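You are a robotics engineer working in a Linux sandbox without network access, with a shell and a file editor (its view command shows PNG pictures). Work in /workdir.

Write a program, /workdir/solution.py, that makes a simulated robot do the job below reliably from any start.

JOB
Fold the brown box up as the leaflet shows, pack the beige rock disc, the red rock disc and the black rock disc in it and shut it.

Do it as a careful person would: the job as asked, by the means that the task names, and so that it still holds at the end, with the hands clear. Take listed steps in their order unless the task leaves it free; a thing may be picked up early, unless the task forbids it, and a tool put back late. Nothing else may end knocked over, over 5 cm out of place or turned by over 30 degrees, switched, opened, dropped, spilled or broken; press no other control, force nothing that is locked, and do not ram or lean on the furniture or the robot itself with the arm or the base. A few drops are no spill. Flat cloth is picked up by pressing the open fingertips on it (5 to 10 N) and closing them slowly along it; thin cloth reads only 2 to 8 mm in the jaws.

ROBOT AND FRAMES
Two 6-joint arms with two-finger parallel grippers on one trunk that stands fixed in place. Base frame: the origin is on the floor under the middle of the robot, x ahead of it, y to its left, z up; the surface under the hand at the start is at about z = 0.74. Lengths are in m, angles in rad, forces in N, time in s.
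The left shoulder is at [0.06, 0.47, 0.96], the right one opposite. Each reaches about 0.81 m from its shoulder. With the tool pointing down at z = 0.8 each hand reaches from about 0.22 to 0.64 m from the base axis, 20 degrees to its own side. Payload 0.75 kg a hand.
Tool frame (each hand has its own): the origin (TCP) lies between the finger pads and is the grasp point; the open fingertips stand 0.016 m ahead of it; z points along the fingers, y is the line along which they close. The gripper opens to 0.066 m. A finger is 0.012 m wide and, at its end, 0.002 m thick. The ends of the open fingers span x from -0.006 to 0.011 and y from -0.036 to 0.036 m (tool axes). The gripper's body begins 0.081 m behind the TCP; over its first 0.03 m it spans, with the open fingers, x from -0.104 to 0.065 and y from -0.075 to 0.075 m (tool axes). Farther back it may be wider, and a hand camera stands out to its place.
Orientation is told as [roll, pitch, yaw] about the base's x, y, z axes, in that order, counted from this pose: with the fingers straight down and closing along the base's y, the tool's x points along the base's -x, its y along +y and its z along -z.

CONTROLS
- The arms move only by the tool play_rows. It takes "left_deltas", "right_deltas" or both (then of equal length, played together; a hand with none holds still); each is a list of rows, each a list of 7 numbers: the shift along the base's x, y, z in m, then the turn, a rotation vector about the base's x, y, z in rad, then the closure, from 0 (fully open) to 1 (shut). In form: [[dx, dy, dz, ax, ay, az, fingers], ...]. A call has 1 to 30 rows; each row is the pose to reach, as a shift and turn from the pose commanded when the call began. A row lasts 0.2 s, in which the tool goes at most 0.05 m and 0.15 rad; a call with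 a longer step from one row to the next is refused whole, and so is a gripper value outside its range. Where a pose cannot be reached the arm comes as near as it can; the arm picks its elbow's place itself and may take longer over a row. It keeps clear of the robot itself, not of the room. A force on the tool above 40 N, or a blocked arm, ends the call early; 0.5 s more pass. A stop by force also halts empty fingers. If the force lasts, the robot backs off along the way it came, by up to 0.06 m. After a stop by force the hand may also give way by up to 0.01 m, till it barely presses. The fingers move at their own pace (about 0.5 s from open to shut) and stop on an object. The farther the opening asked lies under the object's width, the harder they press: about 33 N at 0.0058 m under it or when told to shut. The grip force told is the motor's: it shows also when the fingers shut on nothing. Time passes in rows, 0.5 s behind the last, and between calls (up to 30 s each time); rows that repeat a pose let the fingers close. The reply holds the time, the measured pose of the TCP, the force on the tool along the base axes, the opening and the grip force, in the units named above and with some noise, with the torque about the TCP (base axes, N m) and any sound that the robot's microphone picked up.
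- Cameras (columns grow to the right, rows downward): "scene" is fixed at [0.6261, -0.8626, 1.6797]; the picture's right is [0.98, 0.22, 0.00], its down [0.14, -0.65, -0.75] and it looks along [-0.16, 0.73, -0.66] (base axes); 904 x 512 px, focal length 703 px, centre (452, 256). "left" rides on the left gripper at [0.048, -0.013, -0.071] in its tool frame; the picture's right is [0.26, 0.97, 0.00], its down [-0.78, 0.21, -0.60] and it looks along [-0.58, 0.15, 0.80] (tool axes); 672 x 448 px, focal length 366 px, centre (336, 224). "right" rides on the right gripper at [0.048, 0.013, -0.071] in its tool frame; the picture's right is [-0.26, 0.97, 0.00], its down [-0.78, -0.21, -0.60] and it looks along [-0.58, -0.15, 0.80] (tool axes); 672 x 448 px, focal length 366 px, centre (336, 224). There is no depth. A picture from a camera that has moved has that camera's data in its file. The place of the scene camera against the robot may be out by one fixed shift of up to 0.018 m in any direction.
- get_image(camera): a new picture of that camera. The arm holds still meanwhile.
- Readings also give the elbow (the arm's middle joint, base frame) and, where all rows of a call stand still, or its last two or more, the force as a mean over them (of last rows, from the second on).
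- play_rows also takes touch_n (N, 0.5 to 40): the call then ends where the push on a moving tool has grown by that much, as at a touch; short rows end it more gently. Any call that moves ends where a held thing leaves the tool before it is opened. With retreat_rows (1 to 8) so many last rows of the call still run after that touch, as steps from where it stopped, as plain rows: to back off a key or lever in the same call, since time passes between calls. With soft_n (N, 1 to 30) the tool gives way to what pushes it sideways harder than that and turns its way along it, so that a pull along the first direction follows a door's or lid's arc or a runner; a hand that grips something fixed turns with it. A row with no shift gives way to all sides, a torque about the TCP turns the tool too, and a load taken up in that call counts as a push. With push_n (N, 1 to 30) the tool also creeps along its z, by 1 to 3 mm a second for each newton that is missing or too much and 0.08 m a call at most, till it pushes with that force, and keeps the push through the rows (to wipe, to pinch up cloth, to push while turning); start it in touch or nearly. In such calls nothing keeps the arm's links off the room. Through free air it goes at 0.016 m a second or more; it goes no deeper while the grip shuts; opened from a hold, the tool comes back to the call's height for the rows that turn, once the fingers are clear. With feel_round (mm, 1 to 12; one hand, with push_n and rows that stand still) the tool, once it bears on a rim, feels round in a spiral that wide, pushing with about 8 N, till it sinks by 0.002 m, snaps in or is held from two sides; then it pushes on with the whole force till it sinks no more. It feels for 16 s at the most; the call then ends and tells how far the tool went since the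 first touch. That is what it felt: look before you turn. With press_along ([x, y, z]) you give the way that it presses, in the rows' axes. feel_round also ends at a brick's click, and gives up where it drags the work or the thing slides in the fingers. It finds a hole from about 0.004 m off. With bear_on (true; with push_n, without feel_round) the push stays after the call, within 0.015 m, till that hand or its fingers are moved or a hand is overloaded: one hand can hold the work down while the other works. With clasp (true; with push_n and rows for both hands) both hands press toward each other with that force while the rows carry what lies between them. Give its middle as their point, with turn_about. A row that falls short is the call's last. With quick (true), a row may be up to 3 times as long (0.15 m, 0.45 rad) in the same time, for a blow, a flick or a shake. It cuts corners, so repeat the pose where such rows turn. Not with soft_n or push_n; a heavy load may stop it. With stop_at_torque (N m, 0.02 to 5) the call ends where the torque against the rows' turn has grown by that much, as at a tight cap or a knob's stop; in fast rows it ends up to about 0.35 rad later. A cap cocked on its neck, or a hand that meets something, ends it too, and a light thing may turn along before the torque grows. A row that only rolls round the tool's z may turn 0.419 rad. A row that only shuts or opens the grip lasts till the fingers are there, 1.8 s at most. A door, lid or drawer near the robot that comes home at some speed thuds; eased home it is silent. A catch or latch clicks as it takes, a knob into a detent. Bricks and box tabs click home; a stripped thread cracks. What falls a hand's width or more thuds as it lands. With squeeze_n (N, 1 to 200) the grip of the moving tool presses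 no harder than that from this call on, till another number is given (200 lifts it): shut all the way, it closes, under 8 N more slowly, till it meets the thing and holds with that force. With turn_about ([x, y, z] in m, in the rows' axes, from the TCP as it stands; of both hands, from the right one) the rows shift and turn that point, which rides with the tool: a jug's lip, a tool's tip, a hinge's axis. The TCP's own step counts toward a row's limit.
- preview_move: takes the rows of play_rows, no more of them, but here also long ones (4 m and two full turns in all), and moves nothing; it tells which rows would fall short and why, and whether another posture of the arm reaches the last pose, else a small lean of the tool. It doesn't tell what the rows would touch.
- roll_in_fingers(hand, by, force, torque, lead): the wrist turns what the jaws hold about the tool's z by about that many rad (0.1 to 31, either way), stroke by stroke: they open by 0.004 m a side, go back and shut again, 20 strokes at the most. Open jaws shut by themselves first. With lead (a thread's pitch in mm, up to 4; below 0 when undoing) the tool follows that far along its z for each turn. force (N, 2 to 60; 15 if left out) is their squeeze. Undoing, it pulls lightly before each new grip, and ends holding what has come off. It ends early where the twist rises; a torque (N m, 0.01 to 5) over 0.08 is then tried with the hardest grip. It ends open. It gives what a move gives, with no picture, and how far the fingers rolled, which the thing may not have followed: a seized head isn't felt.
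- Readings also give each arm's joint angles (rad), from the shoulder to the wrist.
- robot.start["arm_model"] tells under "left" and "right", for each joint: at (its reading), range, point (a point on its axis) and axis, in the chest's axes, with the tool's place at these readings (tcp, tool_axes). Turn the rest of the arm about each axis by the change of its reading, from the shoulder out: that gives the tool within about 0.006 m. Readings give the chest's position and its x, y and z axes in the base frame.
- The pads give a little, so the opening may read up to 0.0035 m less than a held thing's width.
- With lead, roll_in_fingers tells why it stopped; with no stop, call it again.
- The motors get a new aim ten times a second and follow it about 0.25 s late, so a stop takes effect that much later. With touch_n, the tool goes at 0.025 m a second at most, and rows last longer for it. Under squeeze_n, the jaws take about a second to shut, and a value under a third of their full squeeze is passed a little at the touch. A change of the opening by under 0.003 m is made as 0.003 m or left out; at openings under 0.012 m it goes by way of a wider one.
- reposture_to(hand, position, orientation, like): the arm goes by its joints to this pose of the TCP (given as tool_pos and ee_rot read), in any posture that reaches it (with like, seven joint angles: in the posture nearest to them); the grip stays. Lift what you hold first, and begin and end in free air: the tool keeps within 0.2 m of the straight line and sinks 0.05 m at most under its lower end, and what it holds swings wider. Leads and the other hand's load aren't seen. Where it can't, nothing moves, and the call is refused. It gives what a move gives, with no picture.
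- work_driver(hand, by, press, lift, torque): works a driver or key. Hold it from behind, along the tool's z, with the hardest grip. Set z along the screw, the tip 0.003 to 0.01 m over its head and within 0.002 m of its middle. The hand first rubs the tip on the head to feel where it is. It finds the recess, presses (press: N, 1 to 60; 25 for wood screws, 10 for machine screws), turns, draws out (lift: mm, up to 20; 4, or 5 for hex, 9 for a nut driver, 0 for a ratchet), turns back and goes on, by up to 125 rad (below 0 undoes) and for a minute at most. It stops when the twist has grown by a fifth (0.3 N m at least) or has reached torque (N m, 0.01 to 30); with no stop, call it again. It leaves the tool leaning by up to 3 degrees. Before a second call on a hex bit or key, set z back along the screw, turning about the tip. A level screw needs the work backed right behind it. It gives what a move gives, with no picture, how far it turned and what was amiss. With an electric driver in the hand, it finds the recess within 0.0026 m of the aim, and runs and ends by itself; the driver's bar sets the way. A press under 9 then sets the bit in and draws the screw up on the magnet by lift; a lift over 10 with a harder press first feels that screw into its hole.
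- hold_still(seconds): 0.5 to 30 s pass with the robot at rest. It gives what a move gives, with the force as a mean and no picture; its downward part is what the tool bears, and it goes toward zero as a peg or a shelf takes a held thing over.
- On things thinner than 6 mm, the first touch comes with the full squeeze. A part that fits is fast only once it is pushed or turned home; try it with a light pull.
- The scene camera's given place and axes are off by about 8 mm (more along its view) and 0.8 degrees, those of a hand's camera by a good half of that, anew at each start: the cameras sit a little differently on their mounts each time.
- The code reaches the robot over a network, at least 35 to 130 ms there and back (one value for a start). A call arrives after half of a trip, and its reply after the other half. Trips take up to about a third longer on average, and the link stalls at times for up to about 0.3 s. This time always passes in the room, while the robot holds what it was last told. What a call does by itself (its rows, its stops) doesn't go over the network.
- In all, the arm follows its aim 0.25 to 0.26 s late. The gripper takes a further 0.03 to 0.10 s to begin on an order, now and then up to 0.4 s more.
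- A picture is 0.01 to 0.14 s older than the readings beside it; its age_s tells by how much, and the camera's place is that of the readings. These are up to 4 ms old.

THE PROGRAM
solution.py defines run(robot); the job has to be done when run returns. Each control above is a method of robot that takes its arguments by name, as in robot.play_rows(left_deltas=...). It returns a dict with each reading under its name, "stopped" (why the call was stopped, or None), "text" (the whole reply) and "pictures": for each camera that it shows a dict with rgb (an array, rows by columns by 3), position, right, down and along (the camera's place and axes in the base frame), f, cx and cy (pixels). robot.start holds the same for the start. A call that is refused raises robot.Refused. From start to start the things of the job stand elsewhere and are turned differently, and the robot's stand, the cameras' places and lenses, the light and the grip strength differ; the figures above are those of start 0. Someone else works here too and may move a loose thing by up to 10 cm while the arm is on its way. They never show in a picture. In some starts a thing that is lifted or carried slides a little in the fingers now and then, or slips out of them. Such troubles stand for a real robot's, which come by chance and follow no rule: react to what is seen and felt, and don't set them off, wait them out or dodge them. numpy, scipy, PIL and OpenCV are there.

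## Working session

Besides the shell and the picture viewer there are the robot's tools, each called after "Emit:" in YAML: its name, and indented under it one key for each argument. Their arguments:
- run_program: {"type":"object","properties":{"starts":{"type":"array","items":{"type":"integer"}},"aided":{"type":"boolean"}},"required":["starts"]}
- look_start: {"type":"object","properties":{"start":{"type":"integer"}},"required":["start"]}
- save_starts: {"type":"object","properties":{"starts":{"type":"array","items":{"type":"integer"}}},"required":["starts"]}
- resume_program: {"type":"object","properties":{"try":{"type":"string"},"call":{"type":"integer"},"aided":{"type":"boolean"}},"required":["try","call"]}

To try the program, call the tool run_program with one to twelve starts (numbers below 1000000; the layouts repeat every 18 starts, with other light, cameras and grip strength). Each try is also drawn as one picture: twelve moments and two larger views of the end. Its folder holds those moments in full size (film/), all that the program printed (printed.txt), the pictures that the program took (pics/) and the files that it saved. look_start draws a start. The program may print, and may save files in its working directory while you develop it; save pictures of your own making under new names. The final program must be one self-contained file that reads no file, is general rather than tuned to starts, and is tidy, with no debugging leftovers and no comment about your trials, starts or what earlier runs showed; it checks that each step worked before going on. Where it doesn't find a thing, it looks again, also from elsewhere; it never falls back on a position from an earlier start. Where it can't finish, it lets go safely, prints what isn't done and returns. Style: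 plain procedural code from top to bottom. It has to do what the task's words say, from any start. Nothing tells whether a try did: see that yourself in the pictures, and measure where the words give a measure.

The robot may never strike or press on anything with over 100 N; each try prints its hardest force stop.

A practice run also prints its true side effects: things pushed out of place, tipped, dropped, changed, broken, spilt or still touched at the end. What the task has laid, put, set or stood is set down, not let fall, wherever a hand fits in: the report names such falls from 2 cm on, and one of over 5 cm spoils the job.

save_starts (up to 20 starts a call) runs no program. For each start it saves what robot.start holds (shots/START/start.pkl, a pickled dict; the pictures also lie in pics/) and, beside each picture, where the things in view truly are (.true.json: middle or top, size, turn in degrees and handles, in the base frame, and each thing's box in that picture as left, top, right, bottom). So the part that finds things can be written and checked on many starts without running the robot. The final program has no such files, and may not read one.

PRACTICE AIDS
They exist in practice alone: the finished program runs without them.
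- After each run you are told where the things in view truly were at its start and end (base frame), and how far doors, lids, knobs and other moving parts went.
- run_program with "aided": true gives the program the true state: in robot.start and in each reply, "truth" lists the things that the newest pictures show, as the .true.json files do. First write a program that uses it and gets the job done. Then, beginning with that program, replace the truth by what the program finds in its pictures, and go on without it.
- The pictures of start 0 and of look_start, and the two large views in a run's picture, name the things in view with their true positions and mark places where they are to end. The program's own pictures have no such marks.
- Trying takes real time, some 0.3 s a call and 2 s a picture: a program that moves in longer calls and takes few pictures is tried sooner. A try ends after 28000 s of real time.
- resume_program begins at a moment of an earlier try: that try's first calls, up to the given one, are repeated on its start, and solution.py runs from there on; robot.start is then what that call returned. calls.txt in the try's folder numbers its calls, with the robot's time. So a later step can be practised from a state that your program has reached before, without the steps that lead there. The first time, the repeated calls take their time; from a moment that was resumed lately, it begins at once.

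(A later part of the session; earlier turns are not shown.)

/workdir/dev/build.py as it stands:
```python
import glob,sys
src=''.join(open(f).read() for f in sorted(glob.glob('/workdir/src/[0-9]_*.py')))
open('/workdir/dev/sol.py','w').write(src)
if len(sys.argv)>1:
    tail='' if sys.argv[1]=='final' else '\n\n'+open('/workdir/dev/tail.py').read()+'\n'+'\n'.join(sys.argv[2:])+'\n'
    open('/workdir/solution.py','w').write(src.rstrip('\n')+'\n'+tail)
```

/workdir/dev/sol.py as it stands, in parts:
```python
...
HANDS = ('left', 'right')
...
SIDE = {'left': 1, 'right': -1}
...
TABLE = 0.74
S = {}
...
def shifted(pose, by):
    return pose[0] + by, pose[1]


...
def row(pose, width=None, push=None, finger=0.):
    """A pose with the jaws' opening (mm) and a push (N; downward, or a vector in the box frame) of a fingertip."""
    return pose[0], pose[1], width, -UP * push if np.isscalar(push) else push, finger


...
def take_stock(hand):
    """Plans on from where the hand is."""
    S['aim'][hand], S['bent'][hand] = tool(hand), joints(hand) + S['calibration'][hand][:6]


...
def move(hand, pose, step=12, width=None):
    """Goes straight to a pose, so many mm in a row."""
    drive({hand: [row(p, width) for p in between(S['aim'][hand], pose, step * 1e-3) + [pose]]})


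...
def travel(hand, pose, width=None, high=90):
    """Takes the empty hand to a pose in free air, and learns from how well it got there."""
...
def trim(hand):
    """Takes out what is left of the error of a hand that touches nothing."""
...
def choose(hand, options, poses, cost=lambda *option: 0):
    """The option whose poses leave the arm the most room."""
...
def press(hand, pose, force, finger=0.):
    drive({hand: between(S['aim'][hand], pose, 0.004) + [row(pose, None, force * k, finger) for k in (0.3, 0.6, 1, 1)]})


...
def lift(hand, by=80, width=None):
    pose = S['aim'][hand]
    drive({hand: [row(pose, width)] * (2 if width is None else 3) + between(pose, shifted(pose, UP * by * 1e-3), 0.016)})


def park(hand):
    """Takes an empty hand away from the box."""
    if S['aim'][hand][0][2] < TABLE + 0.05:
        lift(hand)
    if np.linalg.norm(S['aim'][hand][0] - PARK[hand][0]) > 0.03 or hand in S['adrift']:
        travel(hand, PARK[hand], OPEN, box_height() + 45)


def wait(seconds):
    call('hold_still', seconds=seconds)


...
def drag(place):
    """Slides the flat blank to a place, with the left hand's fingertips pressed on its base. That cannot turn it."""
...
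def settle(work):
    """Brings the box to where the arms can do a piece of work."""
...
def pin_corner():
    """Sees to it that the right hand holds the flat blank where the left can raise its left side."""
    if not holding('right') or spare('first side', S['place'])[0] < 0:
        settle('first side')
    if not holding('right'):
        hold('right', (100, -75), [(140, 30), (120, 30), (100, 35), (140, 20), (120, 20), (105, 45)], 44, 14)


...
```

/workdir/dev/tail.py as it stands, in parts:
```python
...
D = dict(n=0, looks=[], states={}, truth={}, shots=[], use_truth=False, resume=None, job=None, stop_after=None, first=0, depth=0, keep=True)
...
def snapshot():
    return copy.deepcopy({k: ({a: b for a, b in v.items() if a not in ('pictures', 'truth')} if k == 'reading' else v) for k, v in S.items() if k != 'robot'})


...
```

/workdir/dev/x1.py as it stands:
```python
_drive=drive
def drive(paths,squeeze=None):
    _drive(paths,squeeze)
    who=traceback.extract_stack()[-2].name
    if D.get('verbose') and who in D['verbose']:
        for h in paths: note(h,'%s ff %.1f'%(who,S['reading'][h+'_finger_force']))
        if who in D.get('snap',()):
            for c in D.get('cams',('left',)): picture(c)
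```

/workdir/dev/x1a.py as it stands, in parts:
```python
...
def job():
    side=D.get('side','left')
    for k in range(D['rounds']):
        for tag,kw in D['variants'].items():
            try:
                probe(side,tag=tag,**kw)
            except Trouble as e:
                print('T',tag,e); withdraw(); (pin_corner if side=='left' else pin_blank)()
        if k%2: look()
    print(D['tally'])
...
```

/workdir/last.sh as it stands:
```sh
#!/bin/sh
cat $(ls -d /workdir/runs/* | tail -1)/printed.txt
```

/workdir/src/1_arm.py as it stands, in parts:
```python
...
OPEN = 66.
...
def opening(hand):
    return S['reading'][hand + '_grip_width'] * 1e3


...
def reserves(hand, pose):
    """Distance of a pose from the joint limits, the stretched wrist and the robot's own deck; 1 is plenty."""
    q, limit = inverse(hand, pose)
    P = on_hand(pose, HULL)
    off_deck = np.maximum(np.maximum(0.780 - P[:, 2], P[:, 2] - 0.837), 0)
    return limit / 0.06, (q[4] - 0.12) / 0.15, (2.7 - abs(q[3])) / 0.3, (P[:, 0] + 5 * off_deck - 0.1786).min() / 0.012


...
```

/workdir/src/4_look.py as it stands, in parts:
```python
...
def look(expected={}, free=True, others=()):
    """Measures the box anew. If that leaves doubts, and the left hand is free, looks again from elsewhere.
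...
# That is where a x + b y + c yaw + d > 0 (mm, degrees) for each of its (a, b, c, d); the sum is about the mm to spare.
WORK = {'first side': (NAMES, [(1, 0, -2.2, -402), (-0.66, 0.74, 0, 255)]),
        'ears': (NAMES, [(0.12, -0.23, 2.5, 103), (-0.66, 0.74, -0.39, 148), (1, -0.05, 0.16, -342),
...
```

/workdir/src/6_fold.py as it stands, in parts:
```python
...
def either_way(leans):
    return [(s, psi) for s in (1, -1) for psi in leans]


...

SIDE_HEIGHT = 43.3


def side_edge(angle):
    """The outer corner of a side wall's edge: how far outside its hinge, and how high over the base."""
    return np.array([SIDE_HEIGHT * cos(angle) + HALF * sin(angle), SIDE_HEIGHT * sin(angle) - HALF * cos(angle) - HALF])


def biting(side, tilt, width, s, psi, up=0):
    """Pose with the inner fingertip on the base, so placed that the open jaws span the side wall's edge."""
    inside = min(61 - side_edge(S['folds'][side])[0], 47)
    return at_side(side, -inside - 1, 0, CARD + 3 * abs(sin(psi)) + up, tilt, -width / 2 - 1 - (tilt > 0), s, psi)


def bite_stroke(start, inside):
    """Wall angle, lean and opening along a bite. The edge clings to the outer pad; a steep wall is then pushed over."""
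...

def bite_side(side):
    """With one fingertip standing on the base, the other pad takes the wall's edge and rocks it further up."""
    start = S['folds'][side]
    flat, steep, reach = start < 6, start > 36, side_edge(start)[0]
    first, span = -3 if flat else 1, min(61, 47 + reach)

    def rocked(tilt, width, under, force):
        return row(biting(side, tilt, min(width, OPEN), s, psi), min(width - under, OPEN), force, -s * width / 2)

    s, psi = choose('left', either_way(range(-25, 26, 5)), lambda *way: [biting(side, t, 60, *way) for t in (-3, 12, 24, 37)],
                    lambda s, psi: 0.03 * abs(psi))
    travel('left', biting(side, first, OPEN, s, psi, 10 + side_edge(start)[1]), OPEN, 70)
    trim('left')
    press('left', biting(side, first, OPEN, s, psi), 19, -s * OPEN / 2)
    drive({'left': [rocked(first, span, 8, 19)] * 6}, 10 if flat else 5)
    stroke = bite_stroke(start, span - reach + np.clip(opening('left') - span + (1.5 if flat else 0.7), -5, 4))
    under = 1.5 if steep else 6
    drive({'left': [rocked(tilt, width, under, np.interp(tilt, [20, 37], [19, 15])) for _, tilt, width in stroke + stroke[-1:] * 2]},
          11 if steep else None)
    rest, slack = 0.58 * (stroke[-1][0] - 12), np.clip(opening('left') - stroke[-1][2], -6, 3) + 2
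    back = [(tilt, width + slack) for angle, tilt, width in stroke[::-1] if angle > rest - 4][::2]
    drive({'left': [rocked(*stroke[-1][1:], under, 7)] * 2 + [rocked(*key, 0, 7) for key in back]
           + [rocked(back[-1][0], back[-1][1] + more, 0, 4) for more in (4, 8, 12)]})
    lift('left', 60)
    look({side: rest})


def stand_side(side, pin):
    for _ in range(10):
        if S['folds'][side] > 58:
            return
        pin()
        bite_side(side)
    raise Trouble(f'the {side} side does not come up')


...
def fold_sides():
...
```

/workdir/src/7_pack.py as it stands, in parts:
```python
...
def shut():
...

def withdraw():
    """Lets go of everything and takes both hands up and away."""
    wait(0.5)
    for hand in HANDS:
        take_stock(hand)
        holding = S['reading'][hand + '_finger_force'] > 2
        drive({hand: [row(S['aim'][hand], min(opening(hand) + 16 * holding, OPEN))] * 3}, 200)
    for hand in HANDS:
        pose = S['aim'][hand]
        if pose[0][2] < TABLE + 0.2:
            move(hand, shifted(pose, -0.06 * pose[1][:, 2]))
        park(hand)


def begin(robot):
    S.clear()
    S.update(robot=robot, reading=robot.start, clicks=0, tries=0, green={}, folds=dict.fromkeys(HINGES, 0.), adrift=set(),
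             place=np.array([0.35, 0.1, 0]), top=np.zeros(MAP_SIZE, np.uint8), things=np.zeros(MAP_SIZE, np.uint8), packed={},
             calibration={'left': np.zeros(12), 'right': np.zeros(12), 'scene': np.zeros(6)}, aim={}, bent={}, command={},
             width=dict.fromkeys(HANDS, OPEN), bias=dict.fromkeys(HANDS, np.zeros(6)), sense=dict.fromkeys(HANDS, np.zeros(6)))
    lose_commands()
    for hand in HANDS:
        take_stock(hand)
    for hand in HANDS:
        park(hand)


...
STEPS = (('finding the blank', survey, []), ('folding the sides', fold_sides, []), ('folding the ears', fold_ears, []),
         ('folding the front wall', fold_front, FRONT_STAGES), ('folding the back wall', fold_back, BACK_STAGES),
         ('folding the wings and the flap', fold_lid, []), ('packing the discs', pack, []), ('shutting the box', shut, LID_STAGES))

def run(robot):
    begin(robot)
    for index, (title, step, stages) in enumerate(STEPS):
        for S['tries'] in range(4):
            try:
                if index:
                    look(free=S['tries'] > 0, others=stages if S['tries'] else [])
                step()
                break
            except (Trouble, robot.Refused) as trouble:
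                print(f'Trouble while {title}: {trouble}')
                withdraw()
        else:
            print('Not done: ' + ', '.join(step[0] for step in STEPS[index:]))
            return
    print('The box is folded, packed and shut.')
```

```bash
cd /workdir; python3 - <<'EOF'
import re
p='src/1_arm.py'; s=open(p).read()
s=s.replace(".min() / 0.012",".min() / 0.02"); open(p,'w').write(s)
p='src/4_look.py'; s=open(p).read()
s=s.replace("(1, 0, -2.2, -402)","(1, 0, -2.2, -412)"); open(p,'w').write(s)
p='src/7_pack.py'; s=open(p).read()
a=s.index("def withdraw"); b=s.index("def begin")
s=s[:a]+'''def succeeds(title, action, *arguments):
    try:
        action(*arguments)
        return True
    except (Trouble, S['robot'].Refused) as trouble:
        print(f'Trouble while {title}: {trouble}')
        return False


def let_go(hand):
    take_stock(hand)
    gripping = S['reading'][hand + '_finger_force'] > 2
    drive({hand: [row(S['aim'][hand], min(opening(hand) + 16 * gripping, OPEN))] * 3}, 200)


def back_out(hand, ahead):
    take_stock(hand)
    pose = S['aim'][hand]
    if pose[0][2] < TABLE + 0.2:
        move(hand, shifted(pose, [ahead, 0, ahead] - 0.06 * pose[1][:, 2]))
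    park(hand)


def withdraw():
    """Lets go of everything and takes both hands up and away."""
    wait(0.5)
    for hand in HANDS:
        succeeds('letting go', let_go, hand)
    for hand in HANDS:
        for ahead in (0, 0.02, 0.04):
            if succeeds('backing out', back_out, hand, ahead):
                break


'''+s[b:]
a=s.index("def run(robot)")
s=s[:a]+'''def take_up(step, stages):
    if step is not survey:
        look(free=S['tries'] > 0, others=stages if S['tries'] else [])
    step()


def run(robot):
    begin(robot)
    for index, (title, step, stages) in enumerate(STEPS):
        for S['tries'] in range(4):
            if succeeds(title, take_up, step, stages):
                break
            withdraw()
        else:
            print('Not done: ' + ', '.join(step[0] for step in STEPS[index:]))
            return
    print('The box is folded, packed and shut.')
'''
s=s.replace("""def take_up(step, stages):
    if step is not survey:
""","""def take_up(step, stages):
    if S['top'].any():
""")
open(p,'w').write(s)
s=open('dev/x1a.py').read()
s=s.replace("    side=D.get('side','left')\n","    side=D.get('side','left')\n    if D.get('prep'): D['prep'](); print('READY',D['n']); D['states'][D['n']]=snapshot()\n")
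s+="\ndef prep():\n    withdraw(); look(); S['folds']['left']=0; settle('first side') if 0 else None; place=S['place']+[0.014,0.01,0]; drag(place); lift('left',70); look(); pin_corner()\nD['prep']=prep\n"
open('dev/x1a.py','w').write(s)
EOF
python3 dev/build.py dev "$(cat dev/x1.py dev/x1a.py)"
```

```text
(no output)
```

Emit:
resume_program:
  try: "090_start22"
  call: 55
  aided: false

```text
start 22: the program ran to its end; ended at 538 s after 249 calls; force stops 3, the hardest at 54 N; side effects: disc box front is still touched; disc box right front ear is still touched; picture: runs/098_start22/film.png
truly, at the start (base frame, m): brown box middle [0.318, 0.087, 0.741], turned -33.0 degrees; rock disc middle [0.495, -0.156, 0.753], turned -60.0 degrees; brown box inside top [0.319, 0.089, 0.743], turned -33.0 degrees; rock disc middle [0.552, -0.099, 0.753], turned -45.0 degrees; rock disc middle [0.608, -0.042, 0.753], turned -30.0 degrees; brown box right front ear middle [0.369, -0.049, 0.741], turned to -0.0 degrees (shut 90.0, open 0.0); brown box inner wall middle [0.245, -0.023, 0.741], turned to 0.0 degrees (shut 90.0, open 0.0); brown box wall top middle [0.258, -0.003, 0.741], turned to -0.0 degrees (shut 90.0, open 0.0); brown box back wall middle [0.364, 0.157, 0.741], turned to -0.0 degrees (shut 90.0, open 0.0); brown box front wall middle [0.272, 0.018, 0.741], turned to -0.0 degrees (shut 90.0, open 0.0); brown box left side middle [0.219, 0.153, 0.741], turned to 0.0 degrees (shut 90.0, open 0.0); brown box left back ear middle [0.265, 0.221, 0.741], turned to 0.0 degrees (shut 90.0, open 0.0); brown box right side middle [0.417, 0.022, 0.741], turned to 0.0 degrees (shut 90.0, open 0.0); brown box lid middle [0.407, 0.222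, 0.741], turned to -0.0 degrees (shut 90.0, open 0.0); brown box right back ear middle [0.462, 0.091, 0.741], turned to 0.0 degrees (shut 90.0, open 0.0); brown box left front ear middle [0.172, 0.081, 0.741], turned to -0.0 degrees (shut 90.0, open 0.0)
truly, at the end (base frame, m): brown box middle [0.364, 0.094, 0.742], turned -34.0 degrees; rock disc middle [0.495, -0.156, 0.753], turned -60.0 degrees; brown box inside top [0.365, 0.095, 0.743], turned -34.0 degrees; rock disc middle [0.552, -0.099, 0.753], turned -45.0 degrees; rock disc middle [0.608, -0.042, 0.753], turned -30.0 degrees; brown box right front ear middle [0.414, -0.043, 0.741], turned to 0.0 degrees (shut 90.0, open 0.0); brown box right side middle [0.462, 0.027, 0.741], turned to -0.0 degrees (shut 90.0, open 0.0); brown box front wall middle [0.318, 0.025, 0.741], turned to -0.0 degrees (shut 90.0, open 0.0); brown box wall top middle [0.304, 0.004, 0.741], turned to 0.3 degrees (shut 90.0, open 0.0); brown box inner wall middle [0.29, -0.016, 0.742], turned to -0.0 degrees (shut 90.0, open 0.0); disc tray middle [0.552, -0.099, 0.744], turned -45.0 degrees; brown box right back ear middle [0.508, 0.096, 0.742], turned to 0.1 degrees (shut 90.0, open 0.0); brown box back wall middle [0.411, 0.163, 0.742], turned to -0.0 degrees (shut 90.0, open 0.0); brown box left front ear middle [0.219, 0.089, 0.742], turned to 0.0 degrees (shut 90.0, open 0.0); brown box left side middle [0.266, 0.16, 0.742], turned to 0.0 degrees (shut 90.0, open 0.0); brown box right lid wing middle [0.545, 0.169, 0.742], turned to 0.0 degrees (shut 90.0, open 0.0)
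truly, parts that move: brown box right front ear turns from 90 (shut) to 0 (open) degrees: -0 at the start, -0 to -0 on the way, 0 at the end; brown box inner wall turns from 90 (shut) to 0 (open) degrees: 0 at the start, 0 to 0 on the way, -0 at the end; brown box wall top turns from 90 (shut) to 0 (open) degrees: -0 at the start, -0 to 0.3 on the way, 0.3 at the end; brown box back wall turns from 90 (shut) to 0 (open) degrees: -0 at the start, -0 to -0 on the way, -0 at the end; brown box front wall turns from 90 (shut) to 0 (open) degrees: -0 at the start, -0.1 to -0 on the way, -0 at the end; brown box left side turns from 90 (shut) to 0 (open) degrees: 0 at the start, -0.1 to 12.1 on the way, 0 at the end; brown box left back ear turns from 90 (shut) to 0 (open) degrees: 0 at the start, 0 to 0.1 on the way, 0.1 at the end; brown box right side turns from 90 (shut) to 0 (open) degrees: 0 at the start, 0 to 0 on the way, -0 at the end
29] [-134.5 9.0|-78.1 4.9 w56.6 f1 F21]
P inw OK [-146.6 -0.1|-81.8 2.8 w64.8 f0 F32] [-138.9 0.4|-83.5 2.8 w55.5 f9 F29] [-138.0 8.1|-83.5 2.5 w54.8 f8 F33]
P const OK [-147.2 0.3|-82.2 3.1 w65.1 f0 F29] [-138.8 0.4|-83.3 2.9 w55.5 f9 F29] [-138.2 8.5|-83.5 2.6 w55.1 f8 F27]
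P out OK [-147.9 0.3|-84.4 3.2 w63.6 f0 F28] [-138.5 0.6|-85.3 3.1 w53.3 f3 F26] [-138.4 8.2|-86.2 2.6 w52.5 f7 F27]
P deep no [-146.0 0.2|-80.9 3.1 w65.1 f0 F28] [-138.3 0.2|-84.4 3.9 w54.0 f2 F21] [-137.8 9.1|-87.1 3.2 w51.1 f0 F30]
P psi no [-147.8 2.1|-81.9 4.8 w65.9 f0 F29] [-143.0 2.3|-82.4 4.6 w60.7 f8 F28] [-139.4 9.0|-82.6 4.4 w57.0 f0 F25]
P inw OK [-144.1 0.5|-80.2 3.7 w64.0 f0 F24] [-138.6 0.4|-82.8 2.8 w55.9 f10 F28] [-137.7 8.2|-82.9 2.9 w55.1 f8 F32]
      >> 229 play_rows stopped in row 1 (left hand): the force on the tool passed its limit at 54 N (the readings are from after the stop); the commanded pose is now the measured one []
T inw stopped in row 1 (left hand): the force on the tool passed its limit at 54 N (the readings are from after the stop); the commanded pose is now the measured one
229 t=394 withdraw()
241 t=413 hold('right', (100, -75), [(140, 30), (120, 30), (100, 35), (140, 20), (120, 20), (105, 45)], 44, 14)
    247 look moved [ 1.2 -0.6 -0. ] {} cpu 0.4
P const OK [-144.1 0.2|-79.4 3.3 w64.8 f0 F28] [-139.2 -0.1|-82.0 2.4 w57.3 f9 F28] [-137.9 9.1|-81.6 3.3 w56.6 f10 F24]
P out OK [-149.1 0.5|-84.1 3.2 w65.1 f0 F28] [-139.1 0.5|-85.2 3.0 w54.0 f4 F24] [-137.7 9.0|-84.4 3.0 w53.6 f9 F24]
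P deep OK [-145.5 0.5|-80.8 3.4 w64.8 f0 F25] [-138.3 0.4|-83.6 4.3 w54.8 f2 F20] [-138.1 8.9|-87.0 2.7 w51.4 f8 F31]
P psi OK [-146.6 1.9|-80.8 4.7 w65.9 f0 F32] [-142.4 2.0|-81.3 4.3 w61.1 f7 F31] [-137.9 9.4|-83.1 4.4 w55.1 f5 F24]
P inw OK [-142.5 0.5|-78.2 3.8 w64.4 f0 F28] [-138.8 -0.1|-82.2 2.4 w56.6 f12 F27] [-137.8 8.2|-82.2 2.8 w55.9 f11 F34]
      >> 287 play_rows stopped in row 2 (left hand): the force on the tool passed its limit at 52 N (the readings are from after the stop); the commanded pose is now the measured one []
T inw stopped in row 2 (left hand): the force on the tool passed its limit at 52 N (the readings are from after the stop); the commanded pose is now the measured one
287 t=504 withdraw()
299 t=526 hold('right', (100, -75), [(140, 30), (120, 30), (100, 35), (140, 20), (120, 20), (105, 45)], 44, 14)
{'const': [1, 1, 1, 1, 1], 'out': [1, 0, 0, 1, 1], 'deep': [0, 0, 0, 0, 1], 'inw': [1, 1, 1, 1, 1], 'psi': [0, 0, 0, 1]}
END calls 304 t 537.6
```

```bash
cd /workdir; ./last.sh | cut -c1-190 | head -50
```

```text
55 t=93 withdraw()
    64 look moved [ 0.3 -0.4  0.1] {} cpu 0.4
64 t=109 drag([0.366, 0.096, -33.493],)
    72 look moved [-3.6 -2.2 -0.4] {} cpu 0.4
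73 t=121 hold('right', (100, -75), [(140, 30), (120, 30), (100, 35), (140, 20), (120, 20), (105, 45)], 44, 14)
READY 77
P const OK [-146.2 0.2|-81.2 3.2 w65.1 f0 F33] [-139.0 0.7|-83.2 3.3 w55.9 f8 F29] [-138.7 8.4|-83.9 2.9 w55.1 f9 F30]
P out OK [-146.9 0.2|-82.2 3.6 w64.8 f0 F26] [-139.3 0.4|-86.5 3.1 w52.9 f2 F26] [-138.4 8.6|-86.5 3.0 w52.2 f7 F25]
P deep no [-147.0 0.2|-82.0 3.3 w65.1 f0 F32] [-139.0 0.5|-85.1 4.6 w54.0 f2 F21] [-137.8 8.9|-87.0 3.4 w51.1 f1 F31]
      >> 104 play_rows stopped in row 2 (left hand): the force on the tool passed its limit at 46 N (the readings are from after the stop); the commanded pose is now the measured one []
T psi stopped in row 2 (left hand): the force on the tool passed its limit at 46 N (the readings are from after the stop); the commanded pose is now the measured one
104 t=176 withdraw()
116 t=196 hold('right', (100, -75), [(140, 30), (120, 30), (100, 35), (140, 20), (120, 20), (105, 45)], 44, 14)
P inw OK [-144.2 0.0|-79.5 2.9 w64.8 f0 F26] [-138.8 0.5|-80.8 3.0 w58.1 f8 F26] [-137.8 8.2|-80.8 2.8 w57.3 f8 F31]
P const OK [-145.4 0.2|-80.7 3.3 w64.8 f0 F28] [-138.2 0.8|-84.2 3.2 w54.0 f8 F26] [-137.5 9.0|-84.3 3.0 w53.6 f9 F28]
P out no [-148.2 0.1|-83.1 3.0 w65.1 f0 F30] [-145.4 0.0|-84.7 2.6 w60.7 f8 F27] [-142.7 8.5|-86.7 3.1 w56.2 f0 F28]
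P deep no [-145.1 0.1|-80.8 3.4 w64.4 f0 F32] [-139.5 0.1|-86.3 4.0 w53.3 f2 F21] [-137.5 8.5|-88.6 2.9 w49.2 f0 F28]
P psi no [-146.4 2.2|-80.6 5.0 w65.9 f0 F29] [-146.0 1.9|-81.0 4.3 w65.1 f9 F36] [-139.4 9.5|-80.9 4.4 w58.8 f0 F24]
P inw OK [-145.7 0.6|-81.4 3.5 w64.4 f0 F25] [-141.5 0.1|-82.8 2.7 w58.8 f9 F26] [-137.6 8.2|-82.3 3.1 w55.5 f7 F30]
    165 look moved [1.4 1.6 0.2] {} cpu 0.4
P const OK [-145.1 0.5|-80.4 3.7 w64.8 f0 F26] [-138.8 0.4|-83.7 2.8 w55.1 f8 F29] [-137.9 9.4|-83.8 3.4 w54.4 f7 F27]
P out no [-149.3 0.3|-84.3 3.2 w65.1 f0 F29] [-143.1 0.4|-85.4 3.0 w57.7 f9 F26] [-139.3 8.5|-85.1 3.4 w54.4 f0 F22]
P deep no [-144.2 0.4|-79.5 3.8 w64.8 f0 F27] [-138.7 0.6|-85.2 4.5 w53.6 f2 F20] [-138.5 8.7|-88.8 2.9 w50.0 f1 F30]
P psi no [-145.1 2.2|-80.1 5.1 w65.1 f0 F31] [-141.3 2.0|-80.6 4.3 w60.7 f8 F29] [-134.5 9.0|-78.1 4.9 w56.6 f1 F21]
P inw OK [-146.6 -0.1|-81.8 2.8 w64.8 f0 F32] [-138.9 0.4|-83.5 2.8 w55.5 f9 F29] [-138.0 8.1|-83.5 2.5 w54.8 f8 F33]
P const OK [-147.2 0.3|-82.2 3.1 w65.1 f0 F29] [-138.8 0.4|-83.3 2.9 w55.5 f9 F29] [-138.2 8.5|-83.5 2.6 w55.1 f8 F27]
P out OK [-147.9 0.3|-84.4 3.2 w63.6 f0 F28] [-138.5 0.6|-85.3 3.1 w53.3 f3 F26] [-138.4 8.2|-86.2 2.6 w52.5 f7 F27]
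P deep no [-146.0 0.2|-80.9 3.1 w65.1 f0 F28] [-138.3 0.2|-84.4 3.9 w54.0 f2 F21] [-137.8 9.1|-87.1 3.2 w51.1 f0 F30]
P psi no [-147.8 2.1|-81.9 4.8 w65.9 f0 F29] [-143.0 2.3|-82.4 4.6 w60.7 f8 F28] [-139.4 9.0|-82.6 4.4 w57.0 f0 F25]
P inw OK [-144.1 0.5|-80.2 3.7 w64.0 f0 F24] [-138.6 0.4|-82.8 2.8 w55.9 f10 F28] [-137.7 8.2|-82.9 2.9 w55.1 f8 F32]
      >> 229 play_rows stopped in row 1 (left hand): the force on the tool passed its limit at 54 N (the readings are from after the stop); the commanded pose is now the measured one []
T inw stopped in row 1 (left hand): the force on the tool passed its limit at 54 N (the readings are from after the stop); the commanded pose is now the measured one
229 t=394 withdraw()
241 t=413 hold('right', (100, -75), [(140, 30), (120, 30), (100, 35), (140, 20), (120, 20), (105, 45)], 44, 14)
    247 look moved [ 1.2 -0.6 -0. ] {} cpu 0.4
P const OK [-144.1 0.2|-79.4 3.3 w64.8 f0 F28] [-139.2 -0.1|-82.0 2.4 w57.3 f9 F28] [-137.9 9.1|-81.6 3.3 w56.6 f10 F24]
P out OK [-149.1 0.5|-84.1 3.2 w65.1 f0 F28] [-139.1 0.5|-85.2 3.0 w54.0 f4 F24] [-137.7 9.0|-84.4 3.0 w53.6 f9 F24]
P deep OK [-145.5 0.5|-80.8 3.4 w64.8 f0 F25] [-138.3 0.4|-83.6 4.3 w54.8 f2 F20] [-138.1 8.9|-87.0 2.7 w51.4 f8 F31]
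P psi OK [-146.6 1.9|-80.8 4.7 w65.9 f0 F32] [-142.4 2.0|-81.3 4.3 w61.1 f7 F31] [-137.9 9.4|-83.1 4.4 w55.1 f5 F24]
P inw OK [-142.5 0.5|-78.2 3.8 w64.4 f0 F28] [-138.8 -0.1|-82.2 2.4 w56.6 f12 F27] [-137.8 8.2|-82.2 2.8 w55.9 f11 F34]
      >> 287 play_rows stopped in row 2 (left hand): the force on the tool passed its limit at 52 N (the readings are from after the stop); the commanded pose is now the measured one []
T inw stopped in row 2 (left hand): the force on the tool passed its limit at 52 N (the readings are from after the stop); the commanded pose is now the measured one
287 t=504 withdraw()
299 t=526 hold('right', (100, -75), [(140, 30), (120, 30), (100, 35), (140, 20), (120, 20), (105, 45)], 44, 14)
{'const': [1, 1, 1, 1, 1], 'out': [1, 0, 0, 1, 1], 'deep': [0, 0, 0, 0, 1], 'inw': [1, 1, 1, 1, 1], 'psi': [0, 0, 0, 1]}
END calls 304 t 537.6
```

```bash
cd /workdir; python3 - <<'EOF'
p='src/6_fold.py'; s=open(p).read()
a=s.index("def bite_side"); b=s.index("def stand_side")
s=s[:a]+'''def bite_side(side):
    """With one fingertip standing on the base, the other pad takes the wall's edge and rocks it further up.

    At a flat wall both fingertips rub as the jaws close, so they close harder then, and the arm pushes inward as well.
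    """
    start = S['folds'][side]
    flat, steep, reach = start < 6, start > 36, side_edge(start)[0]
    first, load, span = -3 if flat else 1, 13 if flat else 19, min(61, 47 + reach)

    def rocked(tilt, width, jaws, force, inward=0):
        return row(biting(side, tilt, min(width, OPEN), s, psi), min(jaws, OPEN), np.array([SIDE[side] * inward, 0, -force]),
                   -s * width / 2)

    s, psi = choose('left', either_way(range(-25, 26, 5)), lambda *way: [biting(side, t, 60, *way) for t in (-3, 12, 24, 37)],
                    lambda s, psi: 0.03 * abs(psi))
    travel('left', biting(side, first, OPEN, s, psi, 10 + side_edge(start)[1]), OPEN, 70)
    trim('left')
    press('left', biting(side, first, OPEN, s, psi), load, -s * OPEN / 2)
    jaws = span - (15 if flat else 8)
    drive({'left': [rocked(first, span, jaws, load)] * 6}, 13 if flat else 5)
    stroke = bite_stroke(start, span - reach + np.clip(opening('left') - span + (1.5 if flat else 0.7), -5, 4))
    keys = [(tilt, width, min(jaws, width - 4) if flat else width - (1.5 if steep else 6), np.interp(tilt, [20, 37], [18, 15]),
             flat * np.interp(tilt, [8, 20], [4, 0])) for _, tilt, width in stroke]
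    drive({'left': [rocked(*key) for key in keys[:flat] + keys + keys[-1:] * 2]}, 11 if steep else None)
    rest, slack = 0.58 * (stroke[-1][0] - 12), np.clip(opening('left') - stroke[-1][2], -6, 3) + 2
    back = [(tilt, width + slack) for angle, tilt, width in stroke[::-1] if angle > rest - 4][::2]
    drive({'left': [rocked(*keys[-1][:3], 7)] * 2 + [rocked(tilt, width, width, 7) for tilt, width in back]
           + [rocked(back[-1][0], width, width, 4) for width in back[-1][1] + np.array([4, 8, 12])]})
    lift('left', 60)
    look({side: rest})


'''+s[b:]
open(p,'w').write(s)
EOF
cat > dev/x1a.py <<'EOF'
D['resume']=('098_start22',77)
def job():
    D['verbose']=('bite_side',)
    bite_side('left')
    D['verbose']=()
    fold_sides()
D['job']=job
EOF
python3 dev/build.py dev "$(cat dev/x1.py dev/x1a.py)"; sed -n 1,3p runs/098_start22/calls.txt; wc -l runs/098_start22/calls.txt
```

```text
1 1.0 s play_rows
2 1.8 s reposture_to
3 4.4 s play_rows
304 runs/098_start22/calls.txt
```

Emit:
resume_program:
  try: "098_start22"
  call: 77
  aided: true

```text
start 22: the program ran to its end; ended at 141 s after 5 calls; force stops 0; side effects: disc box is still touched; disc box front is still touched; disc box right front ear is still touched; disc box left side is still touched; picture: runs/099_start22/film.png
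truly, at the start (base frame, m): brown box middle [0.318, 0.087, 0.741], turned -33.0 degrees; rock disc middle [0.495, -0.156, 0.753], turned -60.0 degrees; brown box inside top [0.319, 0.089, 0.743], turned -33.0 degrees; rock disc middle [0.552, -0.099, 0.753], turned -45.0 degrees; rock disc middle [0.608, -0.042, 0.753], turned -30.0 degrees; brown box right front ear middle [0.369, -0.049, 0.741], turned to -0.0 degrees (shut 90.0, open 0.0); brown box inner wall middle [0.245, -0.023, 0.741], turned to 0.0 degrees (shut 90.0, open 0.0); brown box wall top middle [0.258, -0.003, 0.741], turned to -0.0 degrees (shut 90.0, open 0.0); brown box back wall middle [0.364, 0.157, 0.741], turned to -0.0 degrees (shut 90.0, open 0.0); brown box front wall middle [0.272, 0.018, 0.741], turned to -0.0 degrees (shut 90.0, open 0.0); brown box left side middle [0.219, 0.153, 0.741], turned to 0.0 degrees (shut 90.0, open 0.0); brown box left back ear middle [0.265, 0.221, 0.741], turned to 0.0 degrees (shut 90.0, open 0.0); brown box right side middle [0.417, 0.022, 0.741], turned to 0.0 degrees (shut 90.0, open 0.0); brown box lid middle [0.407, 0.222, 0.741], turned to -0.0 degrees (shut 90.0, open 0.0); brown box right back ear middle [0.462, 0.091, 0.741], turned to 0.0 degrees (shut 90.0, open 0.0); brown box left front ear middle [0.172, 0.081, 0.741], turned to -0.0 degrees (shut 90.0, open 0.0)
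truly, at the end (base frame, m): brown box middle [0.361, 0.095, 0.741], turned -34.0 degrees; rock disc middle [0.495, -0.156, 0.753], turned -60.0 degrees; brown box inside top [0.362, 0.096, 0.743], turned -34.0 degrees; rock disc middle [0.552, -0.099, 0.753], turned -45.0 degrees; rock disc middle [0.608, -0.042, 0.753], turned -30.0 degrees; brown box left side middle [0.263, 0.161, 0.742], turned to 0.1 degrees (shut 90.0, open 0.0); brown box right front ear middle [0.411, -0.042, 0.741], turned to 0.0 degrees (shut 90.0, open 0.0); brown box left back ear middle [0.309, 0.229, 0.742], turned to 0.1 degrees (shut 90.0, open 0.0); brown box right side middle [0.459, 0.029, 0.741], turned to -0.0 degrees (shut 90.0, open 0.0); brown box left front ear middle [0.216, 0.09, 0.742], turned to 0.0 degrees (shut 90.0, open 0.0); brown box front wall middle [0.315, 0.026, 0.741], turned to -0.0 degrees (shut 90.0, open 0.0); brown box wall top middle [0.301, 0.005, 0.741], turned to 0.2 degrees (shut 90.0, open 0.0); brown box inner wall middle [0.287, -0.015, 0.742], turned to 0.0 degrees (shut 90.0, open 0.0); brown box back wall middle [0.407, 0.164, 0.741], turned to 0.0 degrees (shut 90.0, open 0.0); brown box left lid wing middle [0.363, 0.291, 0.742], turned to 0.0 degrees (shut 90.0, open 0.0); disc tray middle [0.552, -0.099, 0.744], turned -45.0 degrees
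truly, parts that move: brown box right front ear turns from 90 (shut) to 0 (open) degrees: -0 at the start, -0 to -0 on the way, 0 at the end; brown box inner wall turns from 90 (shut) to 0 (open) degrees: 0 at the start, 0 to 0 on the way, 0 at the end; brown box wall top turns from 90 (shut) to 0 (open) degrees: -0 at the start, -0 to 0.2 on the way, 0.2 at the end; brown box back wall turns from 90 (shut) to 0 (open) degrees: -0 at the start, -0 to -0 on the way, 0 at the end; brown box front wall turns from 90 (shut) to 0 (open) degrees: -0 at the start, -0 to -0 on the way, -0 at the end; brown box left side turns from 90 (shut) to 0 (open) degrees: 0 at the start, 0 to 0.1 on the way, 0.1 at the end; brown box left back ear turns from 90 (shut) to 0 (open) degrees: 0 at the start, 0 to 0.1 on the way, 0.1 at the end; brown box right side turns from 90 (shut) to 0 (open) degrees: 0 at the start, 0 to 0 on the way, -0 at the end
77 t=132 bite_side('left',)
      . 82 bite_side ff 11.3 left [-139.6    1.6    0.4] [-84.5   1.6   2.7] w 55.1 F [-7.1  1.8 24.4] err [-2.6  1.5  0.7]
Traceback (most recent call last):
  File "solution.py", line 1793, in run
    begin(robot); D['job']()
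                  ~~~~~~~~^^
  File "solution.py", line 1815, in job
    bite_side('left')
    ~~~~~~~~~^^^^^^^^
  File "solution.py", line 1740, in g
    return f(*a, **k)
  File "solution.py", line 1071, in bite_side
    drive({'left': [rocked(*key) for key in keys[:flat] + keys + keys[-1:] * 2]}, 11 if steep else None)
                                            ~~~~^^^^^^^
TypeError: slice indices must be integers or None or have an __index__ method
END calls 82 t 141.2
```

```bash
cd /workdir; sed -i 's/keys\[:flat\] + keys/keys[:1] + keys/' src/6_fold.py; python3 dev/build.py dev "$(cat dev/x1.py dev/x1a.py)"
```

```text
(no output)
```

Emit:
resume_program:
  try: "098_start22"
  call: 77
  aided: true

```text
start 22: the program ran to its end; ended at 410 s after 124 calls; force stops 0; side effects: disc box inner is still touched; picture: runs/100_start22/film.png
truly, at the start (base frame, m): brown box middle [0.318, 0.087, 0.741], turned -33.0 degrees; rock disc middle [0.495, -0.156, 0.753], turned -60.0 degrees; brown box inside top [0.319, 0.089, 0.743], turned -33.0 degrees; rock disc middle [0.552, -0.099, 0.753], turned -45.0 degrees; rock disc middle [0.608, -0.042, 0.753], turned -30.0 degrees; brown box right front ear middle [0.369, -0.049, 0.741], turned to -0.0 degrees (shut 90.0, open 0.0); brown box inner wall middle [0.245, -0.023, 0.741], turned to 0.0 degrees (shut 90.0, open 0.0); brown box wall top middle [0.258, -0.003, 0.741], turned to -0.0 degrees (shut 90.0, open 0.0); brown box back wall middle [0.364, 0.157, 0.741], turned to -0.0 degrees (shut 90.0, open 0.0); brown box front wall middle [0.272, 0.018, 0.741], turned to -0.0 degrees (shut 90.0, open 0.0); brown box left side middle [0.219, 0.153, 0.741], turned to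 0.0 degrees (shut 90.0, open 0.0); brown box left back ear middle [0.265, 0.221, 0.741], turned to 0.0 degrees (shut 90.0, open 0.0); brown box right side middle [0.417, 0.022, 0.741], turned to 0.0 degrees (shut 90.0, open 0.0); brown box lid middle [0.407, 0.222, 0.741], turned to -0.0 degrees (shut 90.0, open 0.0); brown box right back ear middle [0.462, 0.091, 0.741], turned to 0.0 degrees (shut 90.0, open 0.0); brown box left front ear middle [0.172, 0.081, 0.741], turned to -0.0 degrees (shut 90.0, open 0.0)
truly, at the end (base frame, m): brown box middle [0.358, 0.166, 0.742], turned -17.0 degrees; rock disc middle [0.495, -0.156, 0.753], turned -60.0 degrees; brown box inside top [0.359, 0.168, 0.743], turned -17.0 degrees; rock disc middle [0.552, -0.099, 0.753], turned -45.0 degrees; rock disc middle [0.608, -0.042, 0.753], turned -30.0 degrees; brown box inner wall middle [0.32, 0.039, 0.741], turned to 0.2 degrees (shut 90.0, open 0.0); brown box wall top middle [0.327, 0.063, 0.741], turned to -0.2 degrees (shut 90.0, open 0.0); brown box front wall middle [0.334, 0.086, 0.742], turned to -0.0 degrees (shut 90.0, open 0.0); brown box right side middle [0.45, 0.139, 0.763], turned to 91.6 degrees (shut 90.0, open 0.0); brown box right front ear middle [0.439, 0.056, 0.763], turned to -27.2 degrees (shut 90.0, open 0.0); brown box right back ear middle [0.484, 0.212, 0.763], turned to -27.5 degrees (shut 90.0, open 0.0); brown box left front ear middle [0.233, 0.116, 0.763], turned to -20.1 degrees (shut 90.0, open 0.0); brown box back wall middle [0.382, 0.246, 0.742], turned to -0.0 degrees (shut 90.0, open 0.0); brown box left side middle [0.266, 0.194, 0.763], turned to 90.1 degrees (shut 90.0, open 0.0); brown box right lid wing middle [0.508, 0.292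, 0.742], turned to 0.0 degrees (shut 90.0, open 0.0); brown box lid middle [0.404, 0.321, 0.742], turned to 0.0 degrees (shut 90.0, open 0.0)
truly, parts that move: brown box right front ear turns from 90 (shut) to 0 (open) degrees: -0 at the start, -57.7 to -0 on the way, -27.2 at the end; brown box inner wall turns from 90 (shut) to 0 (open) degrees: 0 at the start, 0 to 0.2 on the way, 0.2 at the end; brown box wall top turns from 90 (shut) to 0 (open) degrees: -0 at the start, -0.2 to 0.2 on the way, -0.2 at the end; brown box back wall turns from 90 (shut) to 0 (open) degrees: -0 at the start, -0.1 to -0 on the way, -0 at the end; brown box front wall turns from 90 (shut) to 0 (open) degrees: -0 at the start, -0 to 0.1 on the way, -0 at the end; brown box left side turns from 90 (shut) to 0 (open) degrees: 0 at the start, 0 to 152.5 on the way, 90.1 at the end; brown box left back ear turns from 90 (shut) to 0 (open) degrees: 0 at the start, -44.7 to 0.1 on the way, -20.4 at the end; brown box right side turns from 90 (shut) to 0 (open) degrees: 0 at the start, 0 to 156.9 on the way, 91.6 at the end
77 t=132 bite_side('left',)
      . 83 bite_side ff 11.7 left [-139.     0.7    0.7] [-82.8   0.5   3.1] w 56.2 F [-5.8  2.7 21. ] err [-1.5  0.5  1. ]
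      . 84 bite_side ff 10.2 left [-123.6    0.9   33.5] [-85.5   0.7   4.1] w 48.1 F [-13.9   3.2  24.7] err [-3.8  0.6 -1. ]
      . 85 bite_side ff 1.0 left [-141.1   -0.2   21.9] [-78.2  -0.1   3.5] w 65.5 F [ 6.3 -2.5 -0.5] err [ 1.5 -0.2  0.3]
    88 look moved [0.6 1.5 0.1] err [2.4 0.2 0.1] left 23 cpu 0.6
    90 look moved [-0.  0. -0.] err [2.4 0.2 0.1]  cpu 0.7
90 t=151 bite_side('left',)
    98 look moved [ 0.3 -0.3  0. ] err [ 2.5 -0.1  0.2] left 28 cpu 0.6
98 t=173 bite_side('left',)
    106 look moved [ 0.  -0.2 -0. ] err [ 2.6 -0.3  0.2] left 45 cpu 0.6
106 t=193 bite_side('left',)
    117 look moved [ 0.4 -0.4  0.1] err [ 3.  -0.7  0.3] left 76 cpu 0.7
120 t=229 carry([0.38, 0.16, -24.002],)
      grip left 1.9 [1.3 0.8 0.5]
    128 look moved [3.8 1.2 0.3] err [ 2.4 -0.6 -0.1] left 74 cpu 1.1
130 t=254 hold('right', (15, -125), [(115, 48)], 50, 12)
132 t=262 bite_side('right',)
    142 look moved [-6.5  2.   1.9] err [2.4 0.1 0. ] right 5 cpu 1.2
142 t=282 bite_side('right',)
    153 look moved [-8.   1.3  2.4] err [ 2.2 -0.   0.1] right 15 cpu 0.6
153 t=302 bite_side('right',)
    164 look moved [-7.   1.6  2.2] err [ 2.4  0.2 -0. ] right 27 cpu 1.1
164 t=321 bite_side('right',)
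    174 look moved [-1.5  0.   0.5] err [2.3 0.  0.1] right 39 cpu 0.6
174 t=340 bite_side('right',)
    186 look moved [-0.3  0.1  0.1] err [ 2.2 -0.1 -0. ] right 74 cpu 0.6
186 t=364 crease_side('left', 15)
    193 look moved [ 0.1 -0.3  0.1] err [ 2.3 -0.4  0.1] left 90, left front ear -20, left back ear -20 cpu 1.0
193 t=386 crease_side('right', 15)
    201 look moved [0.  0.3 0. ] err [ 2.3 -0.1  0.1] right 92, right front ear -27, right back ear -28 cpu 1.0
END calls 201 t 409.8
```

```bash
cd /workdir; cat > dev/x1a.py <<'EOF'
D['resume']=('100_start22',132)
def job():
    D['verbose']=('bite_side','press')
    for k in range(3): bite_side('right')
D['job']=job
EOF
python3 dev/build.py dev "$(cat dev/x1.py dev/x1a.py)"
```

```text
(no output)
```

Emit:
resume_program:
  try: "100_start22"
  call: 132
  aided: true

```text
start 22: the program ran to its end; ended at 321 s after 32 calls; force stops 0; side effects: disc box inner is still touched; picture: runs/101_start22/film.png
truly, at the start (base frame, m): brown box middle [0.318, 0.087, 0.741], turned -33.0 degrees; rock disc middle [0.495, -0.156, 0.753], turned -60.0 degrees; brown box inside top [0.319, 0.089, 0.743], turned -33.0 degrees; rock disc middle [0.552, -0.099, 0.753], turned -45.0 degrees; rock disc middle [0.608, -0.042, 0.753], turned -30.0 degrees; brown box right front ear middle [0.369, -0.049, 0.741], turned to -0.0 degrees (shut 90.0, open 0.0); brown box inner wall middle [0.245, -0.023, 0.741], turned to 0.0 degrees (shut 90.0, open 0.0); brown box wall top middle [0.258, -0.003, 0.741], turned to -0.0 degrees (shut 90.0, open 0.0); brown box back wall middle [0.364, 0.157, 0.741], turned to -0.0 degrees (shut 90.0, open 0.0); brown box front wall middle [0.272, 0.018, 0.741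], turned to -0.0 degrees (shut 90.0, open 0.0); brown box left side middle [0.219, 0.153, 0.741], turned to 0.0 degrees (shut 90.0, open 0.0); brown box left back ear middle [0.265, 0.221, 0.741], turned to 0.0 degrees (shut 90.0, open 0.0); brown box right side middle [0.417, 0.022, 0.741], turned to 0.0 degrees (shut 90.0, open 0.0); brown box lid middle [0.407, 0.222, 0.741], turned to -0.0 degrees (shut 90.0, open 0.0); brown box right back ear middle [0.462, 0.091, 0.741], turned to 0.0 degrees (shut 90.0, open 0.0); brown box left front ear middle [0.172, 0.081, 0.741], turned to -0.0 degrees (shut 90.0, open 0.0)
truly, at the end (base frame, m): brown box middle [0.369, 0.165, 0.742], turned -20.0 degrees; rock disc middle [0.495, -0.156, 0.753], turned -60.0 degrees; brown box inside top [0.369, 0.166, 0.743], turned -20.0 degrees; rock disc middle [0.552, -0.099, 0.753], turned -45.0 degrees; rock disc middle [0.608, -0.042, 0.753], turned -30.0 degrees; brown box inner wall middle [0.324, 0.04, 0.741], turned to 0.2 degrees (shut 90.0, open 0.0); brown box wall top middle [0.332, 0.063, 0.741], turned to -0.1 degrees (shut 90.0, open 0.0); brown box front wall middle [0.34, 0.086, 0.741], turned to -0.0 degrees (shut 90.0, open 0.0); brown box right side middle [0.478, 0.126, 0.751], turned to 27.4 degrees (shut 90.0, open 0.0); brown box right front ear middle [0.449, 0.045, 0.751], turned to 0.0 degrees (shut 90.0, open 0.0); brown box right back ear middle [0.505, 0.203, 0.751], turned to 0.2 degrees (shut 90.0, open 0.0); brown box left front ear middle [0.243, 0.119, 0.762], turned to -0.9 degrees (shut 90.0, open 0.0); brown box back wall middle [0.397, 0.243, 0.742], turned to 0.0 degrees (shut 90.0, open 0.0); brown box right lid wing middle [0.525,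 0.282, 0.742], turned to 0.0 degrees (shut 90.0, open 0.0); brown box left side middle [0.272, 0.199, 0.762], turned to 74.1 degrees (shut 90.0, open 0.0); brown box lid middle [0.423, 0.316, 0.742], turned to -0.0 degrees (shut 90.0, open 0.0)
truly, parts that move: brown box right front ear turns from 90 (shut) to 0 (open) degrees: -0 at the start, -0 to -0 on the way, 0 at the end; brown box inner wall turns from 90 (shut) to 0 (open) degrees: 0 at the start, 0 to 0.2 on the way, 0.2 at the end; brown box wall top turns from 90 (shut) to 0 (open) degrees: -0 at the start, -0.2 to 0.2 on the way, -0.1 at the end; brown box back wall turns from 90 (shut) to 0 (open) degrees: -0 at the start, -0.1 to -0 on the way, 0 at the end; brown box front wall turns from 90 (shut) to 0 (open) degrees: -0 at the start, -0 to 0.1 on the way, -0 at the end; brown box left side turns from 90 (shut) to 0 (open) degrees: 0 at the start, 0 to 140.7 on the way, 74.1 at the end; brown box left back ear turns from 90 (shut) to 0 (open) degrees: 0 at the start, -12.9 to 0.1 on the way, -0.9 at the end; brown box right side turns from 90 (shut) to 0 (open) degrees: 0 at the start, 0 to 66.8 on the way, 27.4 at the end
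132 t=262 bite_side('right',)
      . 137 press ff 0.0 left [143.8   0.2  -0.9] [79.4  0.2  2.3] w 64.4 F [-14.7   3.1  20.9] err [-0.2  0.2 -0.1]
      . 138 bite_side ff 6.9 left [137.2   1.    0.6] [88.8  1.   2.4] w 48.5 F [ 8.4 -3.1  6.4] err [3.5 1.  0.6]
      . 139 bite_side ff 0.1 left [118.5   4.   30.1] [82.2  3.6  3.3] w 45.1 F [ 4.3 -1.9  7.8] err [ 0.3  3.7 -2.5]
      . 140 bite_side ff 0.8 left [139.8   3.2  17.3] [78.3  3.1  2.2] w 63.3 F [-8.7  2.5 10.1] err [-1.1  3.1 -1.1]
    143 look moved [-7.5  1.8  2.2] err [ 2.4 -0.2  0.1] right 9, left 74 cpu 0.6
143 t=283 bite_side('right',)
      . 148 press ff 0.1 left [145.    1.2   3.4] [79.1  1.   2.3] w 65.9 F [-3.3  0.1 23.6] err [-0.5  1.1 -0.4]
      . 149 bite_side ff 7.0 left [138.7   0.6   3.1] [79.1  0.6  2.2] w 59.6 F [ 2.1 -1.2 13. ] err [-1.   0.6 -0.6]
      . 150 bite_side ff 2.7 left [121.2   1.2  34.1] [80.   0.7  3.4] w 51.4 F [ 7.1 -3.5  4.4] err [ 0.   0.9 -1.1]
      . 151 bite_side ff 0.8 left [144.3  -0.5  15.1] [79.6 -0.5  2.8] w 65.9 F [-8.4  2.5  4.3] err [ 0.  -0.5 -0.2]
    154 look moved [-0.4  0.4  0. ] err [2.  0.  0.1] right 21 cpu 0.6
154 t=303 bite_side('right',)
      . 158 press ff 0.0 left [144.8  -1.2   3.1] [78.9 -1.3  1.6] w 65.9 F [ 1.2 -0.2 26.4] err [ 0.9 -1.2 -0.9]
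      . 159 bite_side ff 6.9 left [136.2  -1.4   3.1] [79.2 -1.4  1.8] w 57.0 F [-3.7  0.2 11.4] err [-0.7 -1.3 -0.7]
      . 160 bite_side ff 0.1 left [115.5   1.8  30.1] [79.8  0.9  3.7] w 44.4 F [ 9.1 -1.7  4.5] err [ 0.7  1.4 -1.6]
      . 161 bite_side ff 0.4 left [142.    3.3  14.4] [78.1  3.1  2.2] w 65.1 F [-9.7  3.3 10.1] err [ 0.2  3.2 -0.8]
    164 look moved [-5.2  1.6  1.8] err [ 2.2  0.2 -0.1] right 27 cpu 0.6
END calls 164 t 321.0
```

```bash
cd /workdir; python3 - <<'EOF'
p='src/6_fold.py'; s=open(p).read()
s=s.replace("13 if flat else 19, min(61","16 if flat else 19, min(61")
s=s.replace("""    keys = [(tilt, width, min(jaws, width - 4) if flat else width - (1.5 if steep else 6), np.interp(tilt, [20, 37], [18, 15]),
             flat * np.interp(tilt, [8, 20], [4, 0])) for _, tilt, width in stroke]
""","""    keys = [(tilt, width, min(jaws, width - 4) if flat else width - (1.5 if steep else 6),
             np.interp(tilt, [0, 20, 37], BITE_PUSH[side]), flat * np.interp(tilt, [8, 20], [4, 0])) for _, tilt, width in stroke]
""")
s=s.replace("SIDE_HEIGHT = 43.3\n","SIDE_HEIGHT = 43.3\nBITE_PUSH = {'left': (18, 18, 16), 'right': (19, 24, 24)}     # at the left, the joints' friction adds to the force stop's reading\n")
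open(p,'w').write(s)
EOF
python3 dev/build.py dev "$(cat dev/x1.py dev/x1a.py)"
```

```text
(no output)
```

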